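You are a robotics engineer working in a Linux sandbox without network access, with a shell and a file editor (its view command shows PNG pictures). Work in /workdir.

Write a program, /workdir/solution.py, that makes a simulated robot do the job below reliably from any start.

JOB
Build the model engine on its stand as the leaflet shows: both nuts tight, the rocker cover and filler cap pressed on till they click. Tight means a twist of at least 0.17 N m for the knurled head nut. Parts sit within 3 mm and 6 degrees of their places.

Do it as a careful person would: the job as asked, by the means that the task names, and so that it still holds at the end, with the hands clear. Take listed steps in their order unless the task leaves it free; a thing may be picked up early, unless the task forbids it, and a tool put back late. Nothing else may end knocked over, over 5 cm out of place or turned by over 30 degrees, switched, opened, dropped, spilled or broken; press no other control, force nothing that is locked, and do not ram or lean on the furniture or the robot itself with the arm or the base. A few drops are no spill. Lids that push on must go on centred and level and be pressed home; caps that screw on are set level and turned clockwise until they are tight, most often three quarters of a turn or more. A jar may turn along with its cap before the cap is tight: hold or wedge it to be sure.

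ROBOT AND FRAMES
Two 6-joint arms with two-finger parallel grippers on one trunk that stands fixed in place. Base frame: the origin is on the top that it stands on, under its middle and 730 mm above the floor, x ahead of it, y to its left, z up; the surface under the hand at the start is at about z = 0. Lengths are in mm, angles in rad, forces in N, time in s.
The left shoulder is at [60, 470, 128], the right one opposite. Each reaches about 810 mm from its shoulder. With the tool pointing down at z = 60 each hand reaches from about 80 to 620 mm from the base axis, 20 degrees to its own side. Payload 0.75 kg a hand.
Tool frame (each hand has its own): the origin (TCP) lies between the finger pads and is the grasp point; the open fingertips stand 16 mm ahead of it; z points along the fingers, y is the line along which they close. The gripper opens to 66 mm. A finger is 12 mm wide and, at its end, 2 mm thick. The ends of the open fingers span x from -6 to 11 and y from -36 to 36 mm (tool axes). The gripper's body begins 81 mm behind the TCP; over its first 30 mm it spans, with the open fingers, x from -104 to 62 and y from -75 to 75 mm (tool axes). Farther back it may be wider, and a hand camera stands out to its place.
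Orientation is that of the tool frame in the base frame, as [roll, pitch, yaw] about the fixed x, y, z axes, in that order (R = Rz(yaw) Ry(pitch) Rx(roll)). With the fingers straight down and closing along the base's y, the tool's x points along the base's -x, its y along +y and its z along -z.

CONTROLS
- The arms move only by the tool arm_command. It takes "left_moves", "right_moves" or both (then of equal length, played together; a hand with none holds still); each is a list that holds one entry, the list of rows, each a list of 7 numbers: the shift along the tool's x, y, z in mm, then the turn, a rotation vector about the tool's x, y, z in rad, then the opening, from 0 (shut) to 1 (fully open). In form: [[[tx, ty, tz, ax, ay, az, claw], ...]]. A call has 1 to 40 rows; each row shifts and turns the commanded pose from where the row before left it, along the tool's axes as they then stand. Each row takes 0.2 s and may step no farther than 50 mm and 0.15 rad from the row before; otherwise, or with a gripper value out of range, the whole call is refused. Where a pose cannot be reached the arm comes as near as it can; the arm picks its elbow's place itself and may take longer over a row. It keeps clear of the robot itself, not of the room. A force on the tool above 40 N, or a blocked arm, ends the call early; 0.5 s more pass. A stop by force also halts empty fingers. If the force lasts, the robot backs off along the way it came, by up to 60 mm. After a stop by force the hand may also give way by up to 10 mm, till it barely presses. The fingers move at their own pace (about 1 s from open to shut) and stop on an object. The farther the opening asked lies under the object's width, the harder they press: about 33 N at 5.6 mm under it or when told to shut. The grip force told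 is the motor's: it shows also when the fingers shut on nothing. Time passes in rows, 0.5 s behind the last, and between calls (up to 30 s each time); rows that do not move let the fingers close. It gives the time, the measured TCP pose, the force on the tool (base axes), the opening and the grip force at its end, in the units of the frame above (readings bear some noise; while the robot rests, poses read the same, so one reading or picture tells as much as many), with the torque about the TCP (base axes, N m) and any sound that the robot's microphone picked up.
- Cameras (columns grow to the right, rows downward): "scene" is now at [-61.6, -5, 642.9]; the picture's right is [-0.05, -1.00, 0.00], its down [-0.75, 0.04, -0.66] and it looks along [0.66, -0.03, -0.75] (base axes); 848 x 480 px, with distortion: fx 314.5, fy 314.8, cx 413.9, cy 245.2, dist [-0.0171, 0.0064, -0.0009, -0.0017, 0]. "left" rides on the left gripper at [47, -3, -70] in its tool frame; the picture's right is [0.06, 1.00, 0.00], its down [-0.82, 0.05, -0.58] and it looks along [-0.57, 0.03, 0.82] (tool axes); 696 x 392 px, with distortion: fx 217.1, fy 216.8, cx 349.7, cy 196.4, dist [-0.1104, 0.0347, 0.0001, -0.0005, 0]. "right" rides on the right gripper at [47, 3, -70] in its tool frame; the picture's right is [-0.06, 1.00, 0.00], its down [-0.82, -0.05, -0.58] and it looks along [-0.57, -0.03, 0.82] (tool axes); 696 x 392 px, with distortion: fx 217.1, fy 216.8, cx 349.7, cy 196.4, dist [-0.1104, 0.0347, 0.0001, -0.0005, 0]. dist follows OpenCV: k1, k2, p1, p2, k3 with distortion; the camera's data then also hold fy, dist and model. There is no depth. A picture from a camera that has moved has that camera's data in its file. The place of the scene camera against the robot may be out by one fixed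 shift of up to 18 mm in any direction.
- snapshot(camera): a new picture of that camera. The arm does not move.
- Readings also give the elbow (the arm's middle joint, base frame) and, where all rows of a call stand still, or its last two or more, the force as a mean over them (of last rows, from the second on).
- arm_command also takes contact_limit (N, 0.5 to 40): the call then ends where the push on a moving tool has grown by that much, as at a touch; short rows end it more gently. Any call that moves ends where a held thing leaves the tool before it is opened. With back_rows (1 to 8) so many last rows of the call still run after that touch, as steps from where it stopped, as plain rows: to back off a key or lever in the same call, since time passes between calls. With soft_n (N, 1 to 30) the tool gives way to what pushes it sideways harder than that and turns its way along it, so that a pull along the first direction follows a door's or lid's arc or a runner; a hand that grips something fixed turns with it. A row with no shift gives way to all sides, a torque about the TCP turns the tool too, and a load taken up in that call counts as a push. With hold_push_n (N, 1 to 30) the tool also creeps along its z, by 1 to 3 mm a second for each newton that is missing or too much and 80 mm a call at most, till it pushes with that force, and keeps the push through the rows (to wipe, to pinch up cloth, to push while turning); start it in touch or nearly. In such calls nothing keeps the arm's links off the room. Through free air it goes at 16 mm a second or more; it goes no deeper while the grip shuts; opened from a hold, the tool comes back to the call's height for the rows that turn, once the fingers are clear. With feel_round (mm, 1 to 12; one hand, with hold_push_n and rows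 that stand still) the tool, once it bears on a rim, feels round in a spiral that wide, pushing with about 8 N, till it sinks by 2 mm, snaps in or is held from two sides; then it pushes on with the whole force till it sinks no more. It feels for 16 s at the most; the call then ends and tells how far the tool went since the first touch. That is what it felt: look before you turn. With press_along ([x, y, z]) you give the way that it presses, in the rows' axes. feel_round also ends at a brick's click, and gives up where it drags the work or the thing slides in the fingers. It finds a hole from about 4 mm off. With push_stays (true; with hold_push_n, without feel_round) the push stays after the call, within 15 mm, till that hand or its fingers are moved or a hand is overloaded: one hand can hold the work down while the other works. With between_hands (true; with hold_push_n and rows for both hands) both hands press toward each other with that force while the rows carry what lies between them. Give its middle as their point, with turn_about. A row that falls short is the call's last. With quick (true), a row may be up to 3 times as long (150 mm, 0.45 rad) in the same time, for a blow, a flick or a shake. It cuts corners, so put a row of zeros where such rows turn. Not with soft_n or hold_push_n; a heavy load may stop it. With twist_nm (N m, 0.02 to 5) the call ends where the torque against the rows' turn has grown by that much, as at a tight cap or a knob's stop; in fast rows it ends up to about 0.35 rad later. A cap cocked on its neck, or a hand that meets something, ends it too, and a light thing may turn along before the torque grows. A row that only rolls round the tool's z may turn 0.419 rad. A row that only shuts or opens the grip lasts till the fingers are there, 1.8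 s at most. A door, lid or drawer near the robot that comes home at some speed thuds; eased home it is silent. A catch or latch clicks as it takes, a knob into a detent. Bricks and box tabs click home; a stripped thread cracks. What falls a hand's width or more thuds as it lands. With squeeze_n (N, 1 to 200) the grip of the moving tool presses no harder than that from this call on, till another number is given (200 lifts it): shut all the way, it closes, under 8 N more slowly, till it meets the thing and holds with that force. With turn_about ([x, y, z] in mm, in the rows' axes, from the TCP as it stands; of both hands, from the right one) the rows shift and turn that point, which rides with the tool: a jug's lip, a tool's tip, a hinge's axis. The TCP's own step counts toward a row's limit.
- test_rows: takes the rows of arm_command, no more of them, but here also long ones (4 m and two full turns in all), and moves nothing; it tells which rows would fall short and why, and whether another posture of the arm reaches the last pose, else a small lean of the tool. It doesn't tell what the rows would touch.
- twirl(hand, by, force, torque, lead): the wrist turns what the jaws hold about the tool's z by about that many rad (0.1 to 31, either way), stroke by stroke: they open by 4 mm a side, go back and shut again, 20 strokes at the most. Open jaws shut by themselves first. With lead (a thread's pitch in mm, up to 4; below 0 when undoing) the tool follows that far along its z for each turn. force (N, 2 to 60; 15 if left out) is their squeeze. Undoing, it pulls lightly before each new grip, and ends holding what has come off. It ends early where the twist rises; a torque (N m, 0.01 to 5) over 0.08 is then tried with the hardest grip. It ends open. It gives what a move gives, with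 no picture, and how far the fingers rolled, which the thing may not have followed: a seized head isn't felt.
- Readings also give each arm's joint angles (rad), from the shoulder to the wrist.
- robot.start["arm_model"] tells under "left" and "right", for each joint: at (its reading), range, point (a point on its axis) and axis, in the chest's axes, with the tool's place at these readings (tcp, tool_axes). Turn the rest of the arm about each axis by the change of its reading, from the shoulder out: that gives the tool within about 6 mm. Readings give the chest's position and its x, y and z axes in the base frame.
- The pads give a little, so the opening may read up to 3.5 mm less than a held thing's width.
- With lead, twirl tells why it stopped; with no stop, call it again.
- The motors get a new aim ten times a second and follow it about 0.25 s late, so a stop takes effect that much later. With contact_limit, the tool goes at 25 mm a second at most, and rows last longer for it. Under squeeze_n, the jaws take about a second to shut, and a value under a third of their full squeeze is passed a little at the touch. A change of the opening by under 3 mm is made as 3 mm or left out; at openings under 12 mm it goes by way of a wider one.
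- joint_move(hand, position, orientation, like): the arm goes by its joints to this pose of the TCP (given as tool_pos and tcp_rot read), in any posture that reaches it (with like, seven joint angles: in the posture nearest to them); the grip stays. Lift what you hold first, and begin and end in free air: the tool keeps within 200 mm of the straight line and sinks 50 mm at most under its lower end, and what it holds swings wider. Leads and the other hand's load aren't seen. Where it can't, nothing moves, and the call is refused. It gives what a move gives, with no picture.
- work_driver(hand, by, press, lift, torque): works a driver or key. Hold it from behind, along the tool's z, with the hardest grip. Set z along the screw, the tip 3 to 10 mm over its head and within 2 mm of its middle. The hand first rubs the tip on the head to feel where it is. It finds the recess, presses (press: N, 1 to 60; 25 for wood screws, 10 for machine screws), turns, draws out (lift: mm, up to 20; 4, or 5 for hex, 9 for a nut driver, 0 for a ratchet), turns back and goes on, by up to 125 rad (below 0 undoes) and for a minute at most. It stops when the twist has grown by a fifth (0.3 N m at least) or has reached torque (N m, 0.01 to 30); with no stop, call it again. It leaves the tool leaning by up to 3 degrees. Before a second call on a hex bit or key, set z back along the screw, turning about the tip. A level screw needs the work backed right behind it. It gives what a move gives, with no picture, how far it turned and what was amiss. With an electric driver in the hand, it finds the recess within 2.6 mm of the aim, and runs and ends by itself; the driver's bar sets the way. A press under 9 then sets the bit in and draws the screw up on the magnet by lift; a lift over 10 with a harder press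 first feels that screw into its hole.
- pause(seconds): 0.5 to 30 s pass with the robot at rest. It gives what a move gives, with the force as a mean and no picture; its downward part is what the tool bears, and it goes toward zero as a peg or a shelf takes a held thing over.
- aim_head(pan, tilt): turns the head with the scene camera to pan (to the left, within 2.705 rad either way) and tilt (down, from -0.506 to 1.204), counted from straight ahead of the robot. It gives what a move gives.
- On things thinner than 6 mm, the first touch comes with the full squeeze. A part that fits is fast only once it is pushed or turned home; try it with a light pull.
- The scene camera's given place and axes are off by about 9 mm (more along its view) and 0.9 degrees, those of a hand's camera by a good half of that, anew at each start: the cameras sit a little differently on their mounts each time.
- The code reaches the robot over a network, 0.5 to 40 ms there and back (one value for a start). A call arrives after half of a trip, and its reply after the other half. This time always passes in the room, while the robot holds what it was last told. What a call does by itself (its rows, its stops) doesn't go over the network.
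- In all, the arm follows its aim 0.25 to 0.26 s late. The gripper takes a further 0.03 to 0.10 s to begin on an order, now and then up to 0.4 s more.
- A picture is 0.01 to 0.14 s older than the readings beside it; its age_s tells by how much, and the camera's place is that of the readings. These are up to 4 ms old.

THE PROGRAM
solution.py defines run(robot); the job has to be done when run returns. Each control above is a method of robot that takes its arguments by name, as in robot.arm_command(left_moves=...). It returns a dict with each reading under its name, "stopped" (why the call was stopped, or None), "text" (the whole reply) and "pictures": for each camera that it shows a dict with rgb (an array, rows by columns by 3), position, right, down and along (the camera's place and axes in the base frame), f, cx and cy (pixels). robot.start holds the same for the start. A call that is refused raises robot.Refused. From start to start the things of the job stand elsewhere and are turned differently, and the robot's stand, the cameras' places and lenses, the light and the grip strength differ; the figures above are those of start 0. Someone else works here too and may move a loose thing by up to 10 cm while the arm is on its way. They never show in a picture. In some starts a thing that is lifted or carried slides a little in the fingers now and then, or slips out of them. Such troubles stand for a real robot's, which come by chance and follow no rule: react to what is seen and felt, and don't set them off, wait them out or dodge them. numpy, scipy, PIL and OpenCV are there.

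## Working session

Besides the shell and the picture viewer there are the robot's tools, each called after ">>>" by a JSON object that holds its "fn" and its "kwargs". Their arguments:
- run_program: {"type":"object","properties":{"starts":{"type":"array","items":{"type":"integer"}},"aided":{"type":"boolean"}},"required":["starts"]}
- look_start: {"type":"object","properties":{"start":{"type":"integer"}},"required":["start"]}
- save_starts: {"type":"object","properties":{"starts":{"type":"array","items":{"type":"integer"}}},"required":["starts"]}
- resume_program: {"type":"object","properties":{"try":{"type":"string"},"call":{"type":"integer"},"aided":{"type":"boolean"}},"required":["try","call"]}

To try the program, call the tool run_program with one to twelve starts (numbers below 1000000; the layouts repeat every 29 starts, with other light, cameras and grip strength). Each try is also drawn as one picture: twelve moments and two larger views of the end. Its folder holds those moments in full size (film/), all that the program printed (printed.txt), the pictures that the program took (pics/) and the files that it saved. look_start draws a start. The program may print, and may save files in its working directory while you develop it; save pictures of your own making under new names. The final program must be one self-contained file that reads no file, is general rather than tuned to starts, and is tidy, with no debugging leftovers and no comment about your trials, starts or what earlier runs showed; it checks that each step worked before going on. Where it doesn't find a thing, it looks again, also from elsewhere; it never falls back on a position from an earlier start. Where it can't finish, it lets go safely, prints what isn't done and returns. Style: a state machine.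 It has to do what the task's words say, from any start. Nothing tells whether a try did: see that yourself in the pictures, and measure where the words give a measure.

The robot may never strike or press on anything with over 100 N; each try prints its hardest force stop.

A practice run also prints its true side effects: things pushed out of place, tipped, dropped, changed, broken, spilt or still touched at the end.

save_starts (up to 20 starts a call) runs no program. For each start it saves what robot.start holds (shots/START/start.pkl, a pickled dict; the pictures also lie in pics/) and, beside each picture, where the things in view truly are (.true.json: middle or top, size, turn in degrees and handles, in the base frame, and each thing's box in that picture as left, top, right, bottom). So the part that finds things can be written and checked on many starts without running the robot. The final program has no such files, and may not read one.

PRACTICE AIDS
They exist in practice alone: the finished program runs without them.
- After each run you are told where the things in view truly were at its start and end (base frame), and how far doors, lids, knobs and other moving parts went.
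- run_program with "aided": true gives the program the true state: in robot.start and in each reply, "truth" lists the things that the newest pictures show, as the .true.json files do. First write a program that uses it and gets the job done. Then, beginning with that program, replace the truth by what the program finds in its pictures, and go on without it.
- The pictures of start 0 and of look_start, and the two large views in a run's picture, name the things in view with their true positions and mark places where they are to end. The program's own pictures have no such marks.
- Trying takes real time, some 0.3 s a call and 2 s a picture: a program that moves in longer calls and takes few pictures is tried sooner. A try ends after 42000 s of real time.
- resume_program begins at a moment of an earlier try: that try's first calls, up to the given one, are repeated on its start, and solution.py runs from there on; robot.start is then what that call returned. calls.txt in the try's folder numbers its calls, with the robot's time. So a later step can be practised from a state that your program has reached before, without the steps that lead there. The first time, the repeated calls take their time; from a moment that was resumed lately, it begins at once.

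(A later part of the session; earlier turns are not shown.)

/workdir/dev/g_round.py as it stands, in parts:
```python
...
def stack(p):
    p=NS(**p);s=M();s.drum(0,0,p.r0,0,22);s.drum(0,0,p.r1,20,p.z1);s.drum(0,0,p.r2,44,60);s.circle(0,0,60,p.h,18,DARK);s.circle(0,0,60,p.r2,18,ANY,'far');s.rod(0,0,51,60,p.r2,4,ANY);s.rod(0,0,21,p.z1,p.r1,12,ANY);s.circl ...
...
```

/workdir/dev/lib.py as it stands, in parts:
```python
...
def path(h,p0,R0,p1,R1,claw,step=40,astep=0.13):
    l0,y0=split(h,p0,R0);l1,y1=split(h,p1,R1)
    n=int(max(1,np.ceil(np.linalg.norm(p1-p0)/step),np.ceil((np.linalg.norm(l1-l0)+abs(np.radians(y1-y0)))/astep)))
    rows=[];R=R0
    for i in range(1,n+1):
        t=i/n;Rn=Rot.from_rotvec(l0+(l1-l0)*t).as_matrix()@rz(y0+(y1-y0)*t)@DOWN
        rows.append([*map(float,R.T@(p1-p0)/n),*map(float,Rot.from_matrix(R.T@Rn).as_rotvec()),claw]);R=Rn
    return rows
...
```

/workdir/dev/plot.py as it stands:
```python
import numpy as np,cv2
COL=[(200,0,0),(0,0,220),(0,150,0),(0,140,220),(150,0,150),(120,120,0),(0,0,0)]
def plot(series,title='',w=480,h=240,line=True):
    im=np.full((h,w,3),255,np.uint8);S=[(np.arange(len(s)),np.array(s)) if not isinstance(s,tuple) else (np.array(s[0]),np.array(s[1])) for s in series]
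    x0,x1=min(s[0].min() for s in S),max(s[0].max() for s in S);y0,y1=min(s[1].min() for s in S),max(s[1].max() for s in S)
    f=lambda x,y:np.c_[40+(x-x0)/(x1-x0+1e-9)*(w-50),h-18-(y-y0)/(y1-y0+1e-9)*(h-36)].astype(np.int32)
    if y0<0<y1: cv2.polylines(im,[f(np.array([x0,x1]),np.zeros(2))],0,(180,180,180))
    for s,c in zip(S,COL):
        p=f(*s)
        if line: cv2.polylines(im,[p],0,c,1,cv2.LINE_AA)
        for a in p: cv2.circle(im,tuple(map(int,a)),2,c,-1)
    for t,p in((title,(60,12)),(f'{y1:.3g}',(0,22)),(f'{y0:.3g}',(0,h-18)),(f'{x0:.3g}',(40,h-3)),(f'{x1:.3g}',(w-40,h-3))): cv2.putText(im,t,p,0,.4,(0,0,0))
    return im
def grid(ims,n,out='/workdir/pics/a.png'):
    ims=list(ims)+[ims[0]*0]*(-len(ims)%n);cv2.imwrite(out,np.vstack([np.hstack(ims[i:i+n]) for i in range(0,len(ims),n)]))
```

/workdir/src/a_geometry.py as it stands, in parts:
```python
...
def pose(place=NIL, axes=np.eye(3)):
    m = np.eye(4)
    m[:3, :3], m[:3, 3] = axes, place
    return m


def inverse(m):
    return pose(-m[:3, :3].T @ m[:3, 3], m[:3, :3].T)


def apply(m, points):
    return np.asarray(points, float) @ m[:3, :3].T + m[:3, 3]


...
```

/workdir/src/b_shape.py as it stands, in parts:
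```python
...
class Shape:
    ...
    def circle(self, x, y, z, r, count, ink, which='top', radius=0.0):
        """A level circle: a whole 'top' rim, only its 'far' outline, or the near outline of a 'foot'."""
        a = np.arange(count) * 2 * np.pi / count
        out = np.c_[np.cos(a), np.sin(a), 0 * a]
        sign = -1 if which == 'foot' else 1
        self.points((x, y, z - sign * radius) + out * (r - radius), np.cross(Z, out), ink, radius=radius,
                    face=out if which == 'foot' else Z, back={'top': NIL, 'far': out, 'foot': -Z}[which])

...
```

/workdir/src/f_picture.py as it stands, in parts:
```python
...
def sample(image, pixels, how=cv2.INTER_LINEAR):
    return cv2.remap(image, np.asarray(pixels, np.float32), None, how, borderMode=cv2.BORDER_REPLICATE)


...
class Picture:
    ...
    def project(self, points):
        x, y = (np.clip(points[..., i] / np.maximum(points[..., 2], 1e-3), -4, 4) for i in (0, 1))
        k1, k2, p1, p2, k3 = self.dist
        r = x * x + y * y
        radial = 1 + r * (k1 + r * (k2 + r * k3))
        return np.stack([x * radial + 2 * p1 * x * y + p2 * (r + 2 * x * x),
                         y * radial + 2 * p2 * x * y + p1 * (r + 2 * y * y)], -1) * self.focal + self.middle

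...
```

```bash
cd /workdir && cat $(ls -d runs/* | tail -1)/log.txt | grep -v '^c '
```

```text
1.5 [302.6, 398.2, 276.1]
jm 3.0 [ 465.6 -132.8  109.3] lag [ -0.3  -7.1 -23.5  -2.5  -0.6  -7.7] F [-6.4 -4.8 -0.6] tau [0.12, 0.54, 1.97, 0.06, 1.66, 0.09] None
   TEXT clock: 3.0 | left_tool_pos: [302.1, 398.5, 275.4] | left_tcp_rot: [3.137, -0.012, -3.14] | left_wrist_force: [2.5, -2.1, 1.6] | left_moment: [0.03, -0.06, 0.07] | left_width: 66.0 | left_finger_force: 0.0 | left_joint angles: [0.288, -0.332, 0.0, 1.756, -0.002, 1.733, 0.29] | left_elbow: [20.1, 481.9, 431.1] | right_tool_pos: [465.6, -132.8, 109.3] | right_tcp_rot: [3.133, -0.03, -2.249] | right_wrist_force: [-6.4, -4.8, -0.6] | right_moment: [-0.06, 0.04, -0.09] | right_width: 66.0 | right_finger_force: 0.0 | right_joint angles: [0.693, 0.675, 0.0, 0.948, 0.002, 1.55, -0.199] | right_elbow: [240.1, -320.8, 325.1] | chest position: [0.1, 0.2, 128.1] | chest axes: [[1.0, 0.0, 0.0], [0.0, 1.0, 0.0], [0.0, 0.0, 1.0]] | head pan, tilt: [-0.103, 0.962] []
zero 3.8 [ 466.  -132.4  109.3] lag [ -0.3  -7.9 -22.   -2.9   0.7  -7.7] F [-5.9 -4.9 -1.7] tau [-0.06, 1.1, 2.22, -0.03, 1.58, 0.06] None
   centre [ -0.7 -23.3  -8.9   0.7   0.   -3.2] band [  0.8  16.9 -13.4   3.    4.2   5.7]
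jm same 7.6 [ 467.7 -132.9  109. ] lag [  0.   -8.5 -21.8   3.7   5.5   4.5] F [-5.9 -5.1 -2.5] tau [-0.04, 1.41, 2.35, -0.05, 1.48, -0.05] None
jm 10 8.4 [ 469.2 -131.4  104.4] lag [ 0.3 -5.7 -8.6  2.   2.4  4.8] F [1.9 0.8 2.5] tau [-0.23, -1.33, -1.14, -0.16, -0.35, -0.09] None
jm 2 9.2 [ 469.7 -131.4  102.1] lag [ 0.8 -9.6 -2.7  2.4 -1.5  4.2] F [-0.7  0.6  2.2] tau [0.53, -1.07, -0.52, 0.19, 0.13, -0.05] None
down 10.1 [ 468.3 -132.4   45.9] lag [  0.6  -2.  -10.4   2.2   0.6   3.7] F [0.9 0.3 1.5] tau [-0.14, -0.8, -0.61, -0.15, -0.11, -0.04] None
press40 11.2 [ 467.9 -132.9   33.7] lag [  0.8  -3.9 -14.6   2.5   4.7   3.7] F [-1.3 -1.3  0.9] tau [-0.03, -0.26, 0.3, -0.07, 0.42, -0.06] None
press35 12.4 [ 468.8 -132.2   30.8] lag [ 0.8 -3.1 -8.9  2.6  2.3  3.7] F [1.5 0.6 1.2] tau [-0.19, -0.72, -0.71, -0.12, -0.23, -0.07] None
press30 13.5 [ 468.8 -132.1   25.5] lag [ 0.5 -5.4 -5.6  3.  -0.6  2.3] F [ 1.2 -0.9  1.3] tau [-0.7, -0.66, -0.4, -0.33, 0.0, -0.07] None
press25 14.7 [ 468.8 -132.1   25.1] lag [ 0.7  1.4 -2.2  2.6 -8.8  2.5] F [ 1.6  0.5 10.6] tau [-0.17, -5.56, -3.25, 0.14, -0.07, -0.17] None
press20 15.8 [ 468.8 -132.1   25. ] lag [  1.4  10.1  -1.3   0.7 -14.8   1.7] F [-0.5 -2.6 15.3] tau [-0.62, -7.54, -3.42, 0.03, 0.79, -0.27] None
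press15 17.0 [ 468.7 -132.4   24.5] lag [  2.1  17.3   1.   -0.5 -23.6   4.9] F [-3.2 -3.9 20.3] tau [-0.2, -9.77, -3.9, 0.26, 1.48, -0.31] None
press10 18.1 [ 468.7 -132.3   24.4] lag [  2.2  25.6   2.8  -1.2 -30.7   5.1] F [-5.4 -5.9 24. ] tau [-0.27, -11.33, -4.02, 0.38, 2.16, -0.32] None
press5 19.3 [ 468.8 -132.3   24.3] lag [  2.5  33.2   5.8  -1.6 -39.3   6.6] F [-7.  -7.8 28.9] tau [-0.36, -13.54, -4.58, 0.41, 2.78, -0.47] None
press0 20.4 [ 468.9 -132.3   24.2] lag [  3.5  40.8   9.   -4.1 -48.6  12.3] F [-8.9 -9.8 34.8] tau [-0.43, -16.3, -5.4, 0.48, 3.4, -0.57] None
press-5 21.4 [ 468.8 -132.3   24.8] lag [  2.9  51.3   9.   -2.8 -55.8  11.3] F [ 0.1 -0.4  1.4] tau [-0.23, -0.74, -0.37, 0.0, 0.02, 0.03] stopped in row 3 (right hand): the force on the tool passed its limit at 45 N (the readings are from after the stop); the commanded pose is now the measured one
press0 22.5 [ 466.9 -133.5   26. ] lag [  2.8  44.7   8.   -4.1 -60.7  11.6] F [-3.9 -2.9 -1.2] tau [0.16, 1.07, 1.68, 0.04, 0.91, -0.03] None
press10 23.7 [ 466.  -134.3   29.2] lag [  2.5  32.    7.6  -2.9 -57.6  10.8] F [-0.7 -1.2 -2. ] tau [-0.26, 1.12, 0.88, -0.08, 0.19, 0.01] None
press20 24.8 [ 466.4 -134.2   37. ] lag [  3.1  21.7  18.7  -3.5 -64.7  11.4] F [-0.7  0.5 -2.8] tau [0.45, 1.43, 0.79, 0.16, -0.04, -0.01] None
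press30 26.0 [ 465.9 -134.4   46.7] lag [  2.8  22.   17.   -3.5 -63.3  11. ] F [-0.9  0.4 -2.9] tau [0.5, 1.46, 0.85, 0.2, -0.03, -0.04] None
press40 27.1 [ 465.7 -134.5   57.4] lag [  2.7  22.1  19.2  -3.5 -65.6  10.8] F [-0.1 -0.4 -3. ] tau [-0.13, 1.53, 0.88, -0.04, -0.03, -0.0] None
press50 28.2 [ 466.8 -133.7   67. ] lag [  3.   16.1  28.4  -3.9 -67.   11.1] F [ 0.5  0.6 -2.3] tau [0.09, 1.11, 0.42, 0.03, -0.22, -0.01] None
jm 29.1 [ 470.1 -132.4   40.4] lag [ 3.4 -7.  -3.1  0.6 -0.   5.8] F [1.4 1.  1. ] tau [-0.05, -0.62, -0.7, 0.01, -0.28, -0.01] None
push10 31.8 [ 470.1 -132.3   24.6] lag [  3.2 -20.6 -32.6   0.7  48.2   3.6] F [-1.9 -1.  11.9] tau [0.33, -6.0, -2.7, 0.43, 0.53, -0.1] None
   TEXT clock: 31.8 | left_tool_pos: [302.1, 398.5, 275.4] | left_tcp_rot: [3.137, -0.012, -3.14] | left_wrist_force: [-0.6, -0.4, 0.1] | left_mean force: [-0.25, -0.29, 0.07] | left_moment: [0.06, 0.07, 0.02] | left_width: 66.0 | left_finger_force: 0.2 | left_joint angles: [0.288, -0.332, 0.0, 1.756, -0.002, 1.733, 0.29] | left_elbow: [20.1, 481.9, 431.1] | right_tool_pos: [470.1, -132.3, 24.6] | right_tcp_rot: [-3.142, -0.005, -2.241] | right_wrist_force: [-1.9, -1.0, 11.9] | right_mean force: [-0.08, -1.02, 8.91] | right_moment: [0.24, 0.33, 0.1] | right_width: 66.0 | right_finger_force: 0.1 | right_joint angles: [0.689, 0.733, 0.0, 1.129, -0.002, 1.285, -0.211] | right_elbow: [249.1, -314.1, 310.9] | right joints allow a turn about the tool's z of: [3.142, -2.793] | chest position: [0.1, 0.2, 128.1] | chest axes: [[1.0, 0.0, 0.0002], [0.0, 1.0, 0.0], [-0.0002, 0.0, 1.0]] | head pan, tilt: [-0.103, 0.962] | stops so far: 1, the hardest a ['left_mean force', 'right_mean force', "right joints allow a turn about the tool's z of", 'stops so far']
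zero 32.6 [ 470.  -132.3   24.6] lag [  3.1 -20.3 -33.2   0.7  48.5   3.5] F [-0.5 -0.3 11.2] tau [0.14, -5.69, -2.84, 0.3, 0.33, -0.09] None
up 33.7 [ 466.4 -134.8   74.6] lag [  2.7 -37.7 -85.4  -0.1  72.9   3. ] F [ 0.4 -0.3 -1.6] tau [-0.24, 0.8, 0.4, -0.09, -0.07, -0.02] None
   centre [  1.8 -26.6 -68.   -2.6  61.8  -0.1] band [-1.4 11.4 -4.7  4.3  1.4  4.6]
jm 37.7 [ 469.6 -131.8   40.3] lag [  1.6 -10.2   2.5   1.4  -6.3   3.8] F [1.  1.8 1. ] tau [0.44, -0.64, -0.75, 0.11, -0.32, -0.04] None
push25 41.5 [ 469.3 -132.1   24.3] lag [  3.3 -18.1 -38.3  -3.   52.7   8.7] F [-6.7 -6.8 26.1] tau [-0.11, -12.22, -4.1, 0.48, 2.56, -0.41] None
   TEXT clock: 41.5 | left_tool_pos: [302.1, 398.5, 275.4] | left_tcp_rot: [3.137, -0.012, -3.14] | left_wrist_force: [-0.7, 0.2, -0.6] | left_mean force: [-0.36, -0.16, 0.15] | left_moment: [0.03, 0.03, 0.03] | left_width: 66.0 | left_finger_force: 0.1 | left_joint angles: [0.288, -0.332, 0.0, 1.756, -0.002, 1.733, 0.29] | left_elbow: [20.1, 481.9, 431.1] | right_tool_pos: [469.3, -132.1, 24.3] | right_tcp_rot: [3.138, -0.003, -2.237] | right_wrist_force: [-6.7, -6.8, 26.1] | right_mean force: [-4.14, -5.16, 19.87] | right_moment: [0.22, 1.01, 0.41] | right_width: 66.0 | right_finger_force: 0.0 | right_joint angles: [0.689, 0.731, 0.0, 1.134, 0.002, 1.281, -0.216] | right_elbow: [249.2, -314.1, 311.0] | right joints allow a turn about the tool's z of: [3.142, -2.793] | chest position: [0.1, 0.2, 128.1] | chest axes: [[1.0, 0.0, 0.0004], [0.0, 1.0, -0.0001], [-0.0004, 0.0001, 1.0]] | head pan, tilt: [-0.103, 0.962] | stops so far: 1, the ha ['left_mean force', 'right_mean force', "right joints allow a turn about the tool's z of", 'stops so far']
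zero 42.2 [ 469.3 -132.1   24.3] lag [  3.3 -18.1 -38.3  -3.   52.7   8.7] F [-6.6 -6.8 26.6] tau [-0.1, -12.54, -4.31, 0.42, 2.5, -0.45] None
up 43.4 [ 465.6 -135.2   57.9] lag [   1.5  -46.  -126.6    2.1  123.     7.5] F [-0.4 -0.9 -2.7] tau [-0.21, 1.37, 0.89, -0.05, 0.04, -0.02] None
   centre [   1.8  -31.4 -119.4   -1.1  117.9    2.9] band [-0.5 14.2 -9.   3.2  3.4 14.4]
jm 47.2 [ 469.6 -131.5   40.8] lag [ 0.2 -8.3  0.8  4.2 -3.9  1.8] F [1.9 0.1 2.1] tau [-0.54, -1.22, -0.99, -0.26, -0.27, -0.06] None
feel 65.4 [ 464.9 -135.5   24.7] lag [  4.7  15.4 -98.8  -7.9  95.7  87.9] F [-3.2 -0.3  8.8] tau [1.2, -4.53, -1.93, 0.15, 0.32, -0.25] None
   TEXT clock: 65.4 | left_tool_pos: [302.1, 398.5, 275.3] | left_tcp_rot: [3.137, -0.012, -3.14] | left_wrist_force: [-0.3, -1.3, 0.3] | left_mean force: [-0.28, -0.26, 0.12] | left_moment: [0.02, 0.03, 0.03] | left_width: 66.0 | left_finger_force: 0.1 | left_joint angles: [0.288, -0.332, 0.0, 1.756, -0.002, 1.733, 0.29] | left_elbow: [20.1, 481.9, 431.1] | right_tool_pos: [464.9, -135.5, 24.7] | right_tcp_rot: [3.138, 0.014, -2.161] | right_wrist_force: [-3.2, -0.3, 8.8] | right_mean force: [0.51, -0.48, 8.97] | right_moment: [0.02, -0.23, 0.25] | right_width: 65.8 | right_finger_force: 0.1 | right_joint angles: [0.688, 0.698, 0.0, 1.196, 0.007, 1.237, -0.297] | right_elbow: [243.9, -319.1, 319.0] | right joints allow a turn about the tool's z of: [3.316, -2.618] | the right tool went since the first touch: [-4.1, -3.6, -0.3] | chest position: [0.1, 0.2, 128.1] | chest axes: [[1.0, 0.0, 0.0002], [0.0, 1.0, 0.0], [-0.0002, 0.0, 1.0]] | hea ['left_mean force', 'right_mean force', "right joints allow a turn about the tool's z of", 'the right tool went since the first touch', 'stops so far']
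zero 66.1 [ 464.9 -135.5   24.7] lag [  4.7  15.4 -98.8  -7.9  95.7  87.9] F [-3.6  0.2 10.1] tau [1.56, -5.2, -2.29, 0.29, 0.33, -0.28] None
up 67.3 [ 462.5 -144.    71.7] lag [  12.2   -3.2 -157.2   -1.6  108.7   87.6] F [-0.2 -0.4 -2.7] tau [-0.09, 1.4, 0.85, -0.07, 0.03, -0.01] None
   centre [  17.8   11.6 -149.1    1.1  105.7   87.7] band [ -3.   26.9 -34.4   8.8  13.    8.1]
jm 71.2 [ 469.5 -132.7   40.2] lag [ 2.5 -6.7 -4.3  2.3 -1.8 11.5] F [ 0.4 -0.2  1.4] tau [-0.16, -0.74, -0.43, -0.09, -0.01, -0.06] None
contact 73.2 [ 469.9 -132.1   25. ] lag [  2.2  24.9  41.1   1.9 -82.    4.3] F [-0.8 -0.6  2.9] tau [-0.05, -1.5, -0.6, 0.13, 0.15, 0.07] stopped in row 7 (right hand): the force on the tool changed by as much as was asked; the commanded pose now lies on the row's line, as far along as the tool got
   TEXT clock: 73.2 | left_tool_pos: [302.1, 398.5, 275.3] | left_tcp_rot: [3.137, -0.012, -3.14] | left_wrist_force: [0.2, -0.5, 0.9] | left_moment: [0.02, 0.02, 0.05] | left_width: 66.0 | left_finger_force: 0.1 | left_joint angles: [0.288, -0.332, 0.0, 1.756, -0.002, 1.733, 0.29] | left_elbow: [20.1, 481.9, 431.1] | right_tool_pos: [469.9, -132.1, 25.0] | right_tcp_rot: [3.14, -0.016, -2.239] | right_wrist_force: [-0.8, -0.6, 2.9] | right_moment: [0.12, 0.02, -0.07] | right_width: 66.0 | right_finger_force: 0.1 | right_joint angles: [0.689, 0.74, 0.0, 1.115, -0.002, 1.3, -0.213] | right_elbow: [250.1, -313.1, 308.9] | right joints allow a turn about the tool's z of: [3.142, -2.793] | chest position: [0.1, 0.2, 128.1] | chest axes: [[1.0, 0.0, 0.0001], [0.0, 1.0, 0.0], [-0.0001, 0.0, 1.0]] | head pan, tilt: [-0.103, 0.962] | stops so far: 1, the hardest at 45 N | stopped in row 7 (right hand): the force on the tool changed by as much as  ["right joints allow a turn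 about the tool's z of", 'stops so far', 'stopped in row 7 (right hand)']
zero 73.9 [ 469.9 -132.1   25. ] lag [ 0.  0. -0.  0.  0.  0.] F [-0.6 -0.6  2.1] tau [-0.08, -1.07, -0.4, 0.12, 0.13, 0.04] None
up 75.1 [ 468.8 -133.1  106. ] lag [  2.3 -14.1 -21.9   2.    9.8   4.8] F [-0.1 -0.2 -3. ] tau [-0.01, 1.56, 0.89, -0.04, -0.01, -0.04] None
   centre [ 0.5 -4.7 -3.4 -2.5  3.9 -0.5] band [ -1.   18.9 -17.9   6.4   9.3   4. ]
jm 79.0 [ 468.4 -131.2  112.9] lag [ -0.4 -10.2  -5.7   0.5  -3.5   4.2] F [-3.7 -1.5 -0.1] tau [0.62, 0.05, 0.77, 0.25, 0.7, 0.02] None
open 80.1 [ 467.8 -130.6  111.3] lag [ -1.  -12.6  -6.7  -2.1  -2.6   2.6] F [-2.9 -3.  -0.7] tau [-0.25, 0.44, 1.09, -0.12, 0.82, 0.01] None
twirl 83.6 [ 468.9 -130.9  110.3] lag [ -0.9 -12.2 -10.8   2.2   5.    3.6] F [2.2 2.6 2.2] tau [0.29, -1.17, -1.31, 0.11, -0.61, 0.03] the jaws are shut, and hold nothing
   TEXT clock: 83.6 | left_tool_pos: [302.1, 398.5, 275.3] | left_tcp_rot: [3.137, -0.012, -3.14] | left_wrist_force: [-0.1, -0.3, 0.3] | left_mean force: [-0.33, -0.36, 0.13] | left_moment: [0.06, 0.05, 0.05] | left_width: 66.0 | left_finger_force: 0.0 | left_joint angles: [0.288, -0.332, 0.0, 1.756, -0.002, 1.733, 0.29] | left_elbow: [20.1, 481.9, 431.1] | right_tool_pos: [468.9, -130.9, 110.3] | right_tcp_rot: [3.14, -0.018, -2.237] | right_wrist_force: [2.2, 2.6, 2.2] | right_mean force: [2.41, 2.21, 1.59] | right_moment: [-0.04, 0.04, -0.03] | right_width: 0.0 | right_finger_force: 1.7 | right_joint angles: [0.693, 0.682, 0.0, 0.934, -0.002, 1.545, -0.211] | right_elbow: [241.0, -319.8, 323.1] | chest position: [0.1, 0.2, 128.1] | chest axes: [[1.0, 0.0, 0.0], [0.0, 1.0, 0.0], [0.0, 0.0, 1.0]] | head pan, tilt: [-0.103, 0.962] | stops so far: 1, the hardest at 45 N | fingers rolled: 0.0 | strokes: 0 |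 stopped: the jaws are shut, and hold n ['left_mean force', 'right_mean force', 'stops so far', 'fingers rolled', 'strokes']
   centre [ -1.2 -19.9 -14.2   0.7   4.1  -1.8] band [-0.1 11.  -6.6  4.1  1.5  5. ]
```

```bash
cd /workdir
python3 - <<'E'
import json,collections
D=collections.defaultdict(list)
for s in range(29):
    T={}
    for c in ['scene','left','right']:
        for t in json.load(open(f'shots/{s}/pics/000_{c}.true.json'))['things']: T[t['name']]=t
    g=T['model head gasket']
    for n,t in T.items():
        if not n.startswith(('model','knurled','engine d')): D[n].append((s,t['centre'],t['yaw'],t['size'],g['centre'][:2]))
for n,v in D.items():
    print(n,len(v))
    for e in v[:8]: print('  ',e)
E
cat > solution.py <<'E'
import sys; sys.path[:0]=['/workdir/dev','/workdir/src']
from d_linkage import *
import pickle
def run(robot):
    sys.stdout=open('log.txt','w',buffering=1);out=[]
    def jm(h,p,R): return robot.joint_move(hand=h,position=list(p),orientation=Rotation.from_matrix(R).as_euler('xyz').tolist())
    jm('left',[300,200,110],rot(90*DEG*Z)@rot(0*Y)@DOWN)
    jm('left',[300,200,150],rot(-90*DEG*Z)@rot(-50*DEG*Y)@DOWN)
    for a in (0,90,180,-90):
        r=jm('right',[300,-60,100],rot(a*DEG*Z)@DOWN)
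        out.append((r,robot.snapshot(camera='left')['pictures']['left']))
    pickle.dump(out,open('o.pkl','wb'))
E
```

```text
engine project board 3
   (7, [362.0, -47.0, 12.0], -90.0, [760.0, 320.0, 23.0], [392.0, 165.0])
   (23, [362.0, -47.0, 12.0], -90.0, [760.0, 320.0, 23.0], [392.0, 165.0])
   (26, [362.0, -47.0, 12.0], -90.0, [760.0, 320.0, 23.0], [392.0, 165.0])
```

>>> {"fn": "run_program", "kwargs": {"starts": [10]}}

```text
start 10: the program ran to its end; ended at 14 s after 10 calls; force stops 0; side effects: none; picture: runs/009_start10/film.png
truly, at the start (base frame, mm): engine display stand middle [405.0, -30.0, 70.0], turned 95.0 degrees; model engine block middle [477.0, 165.0, 30.0], turned -90.0 degrees; model piston middle [467.0, 349.0, 10.0], turned 1.0 degrees; model piston middle [541.0, 286.0, 12.0], turned -168.0 degrees; model piston middle [218.0, -52.0, 21.0], turned 65.0 degrees; model piston middle [242.0, 173.0, 21.0], turned 54.0 degrees; model head gasket middle [392.0, 165.0, 19.0], turned -90.0 degrees; model cylinder head middle [461.0, -252.0, 28.0], turned -90.0 degrees; model air cleaner middle [259.0, -400.0, 18.0], turned -180.0 degrees; model exhaust stack middle [335.0, -375.0, 39.0], turned 38.0 degrees; model radiator core middle [452.0, 283.0, 54.0], turned -90.0 degrees; model oil filter middle [315.0, 267.0, 26.0], turned -76.0 degrees; knurled head nut middle [277.0, -113.0, 16.0], turned -80.0 degrees; knurled head nut middle [246.0, -344.0, 16.0], turned -23.0 degrees; model rocker cover middle [490.0, -378.0, 21.0], turned 123.0 degrees; model filler cap middle [310.0, -271.0, 16.0], turned -132.0 degrees
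truly, at the end (base frame, mm): engine display stand middle [405.0, -30.0, 70.0], turned 95.0 degrees; model engine block middle [477.0, 165.0, 30.0], turned -90.0 degrees; model piston middle [467.0, 349.0, 10.0], turned 1.0 degrees; model piston middle [541.0, 286.0, 12.0], turned -168.0 degrees; model piston middle [218.0, -52.0, 21.0], turned 65.0 degrees; model piston middle [242.0, 173.0, 21.0], turned 54.0 degrees; model head gasket middle [392.0, 165.0, 19.0], turned -90.0 degrees; model cylinder head middle [461.0, -252.0, 28.0], turned -90.0 degrees; model air cleaner middle [259.0, -400.0, 18.0], turned -180.0 degrees; model exhaust stack middle [335.0, -375.0, 39.0], turned 38.0 degrees; model radiator core middle [452.0, 283.0, 54.0], turned -90.0 degrees; model oil filter middle [315.0, 267.0, 26.0], turned -76.0 degrees; knurled head nut middle [277.0, -113.0, 16.0], turned -80.0 degrees; knurled head nut middle [246.0, -344.0, 16.0], turned -23.0 degrees; model rocker cover middle [490.0, -378.0, 21.0], turned 123.0 degrees; model filler cap middle [310.0, -271.0, 16.0], turned -132.0 degrees
```

```bash
cd /workdir/dev && cat > /tmp/t.py <<'E'
import sys;sys.path[:0]=['/workdir/dev','/workdir/src']
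from f_picture import *
import pickle,glob
from plot import grid
def rd(r,h): return pose(r[h+'_tool_pos'],Rotation.from_euler('xyz',r[h+'_tcp_rot']).as_matrix())
def camT(d): return pose(d['position'],Rotation.from_matrix(np.array([d['right'],d['down'],d['along']]).T).as_matrix())
ims=[]
for i,(r,d) in enumerate(pickle.load(open(sorted(glob.glob('../runs/*'))[-1]+'/o.pkl','rb'))):
    p=Picture(d);m=inverse(camT(d))@rd(r,'right');u,v=np.meshgrid(np.arange(-130,130,.625),np.arange(-220,40,.625))
    P=np.stack([u,0*u,v] if i%2==0 else [0*u,u,v],-1);im=sample(p.rgb,p.project(apply(m,P)));im=(255*(im/255)**.55).astype(np.uint8)[...,::-1].copy()
    for k in range(-200,140,20):
        cv2.putText(im,str(k),(int((k+130)*1.6)-8,410),0,.3,(0,0,255));cv2.putText(im,str(k),(0,int((k+220)*1.6)+3),0,.3,(0,0,255))
        for l in range(-200,40,20): cv2.circle(im,(int((k+130)*1.6),int((l+220)*1.6)),1,(0,255,255) if k and l else (0,0,255),-1)
    ims.append(im)
grid(ims,4)
E
python3 /tmp/t.py
```

```text
(no output)
```

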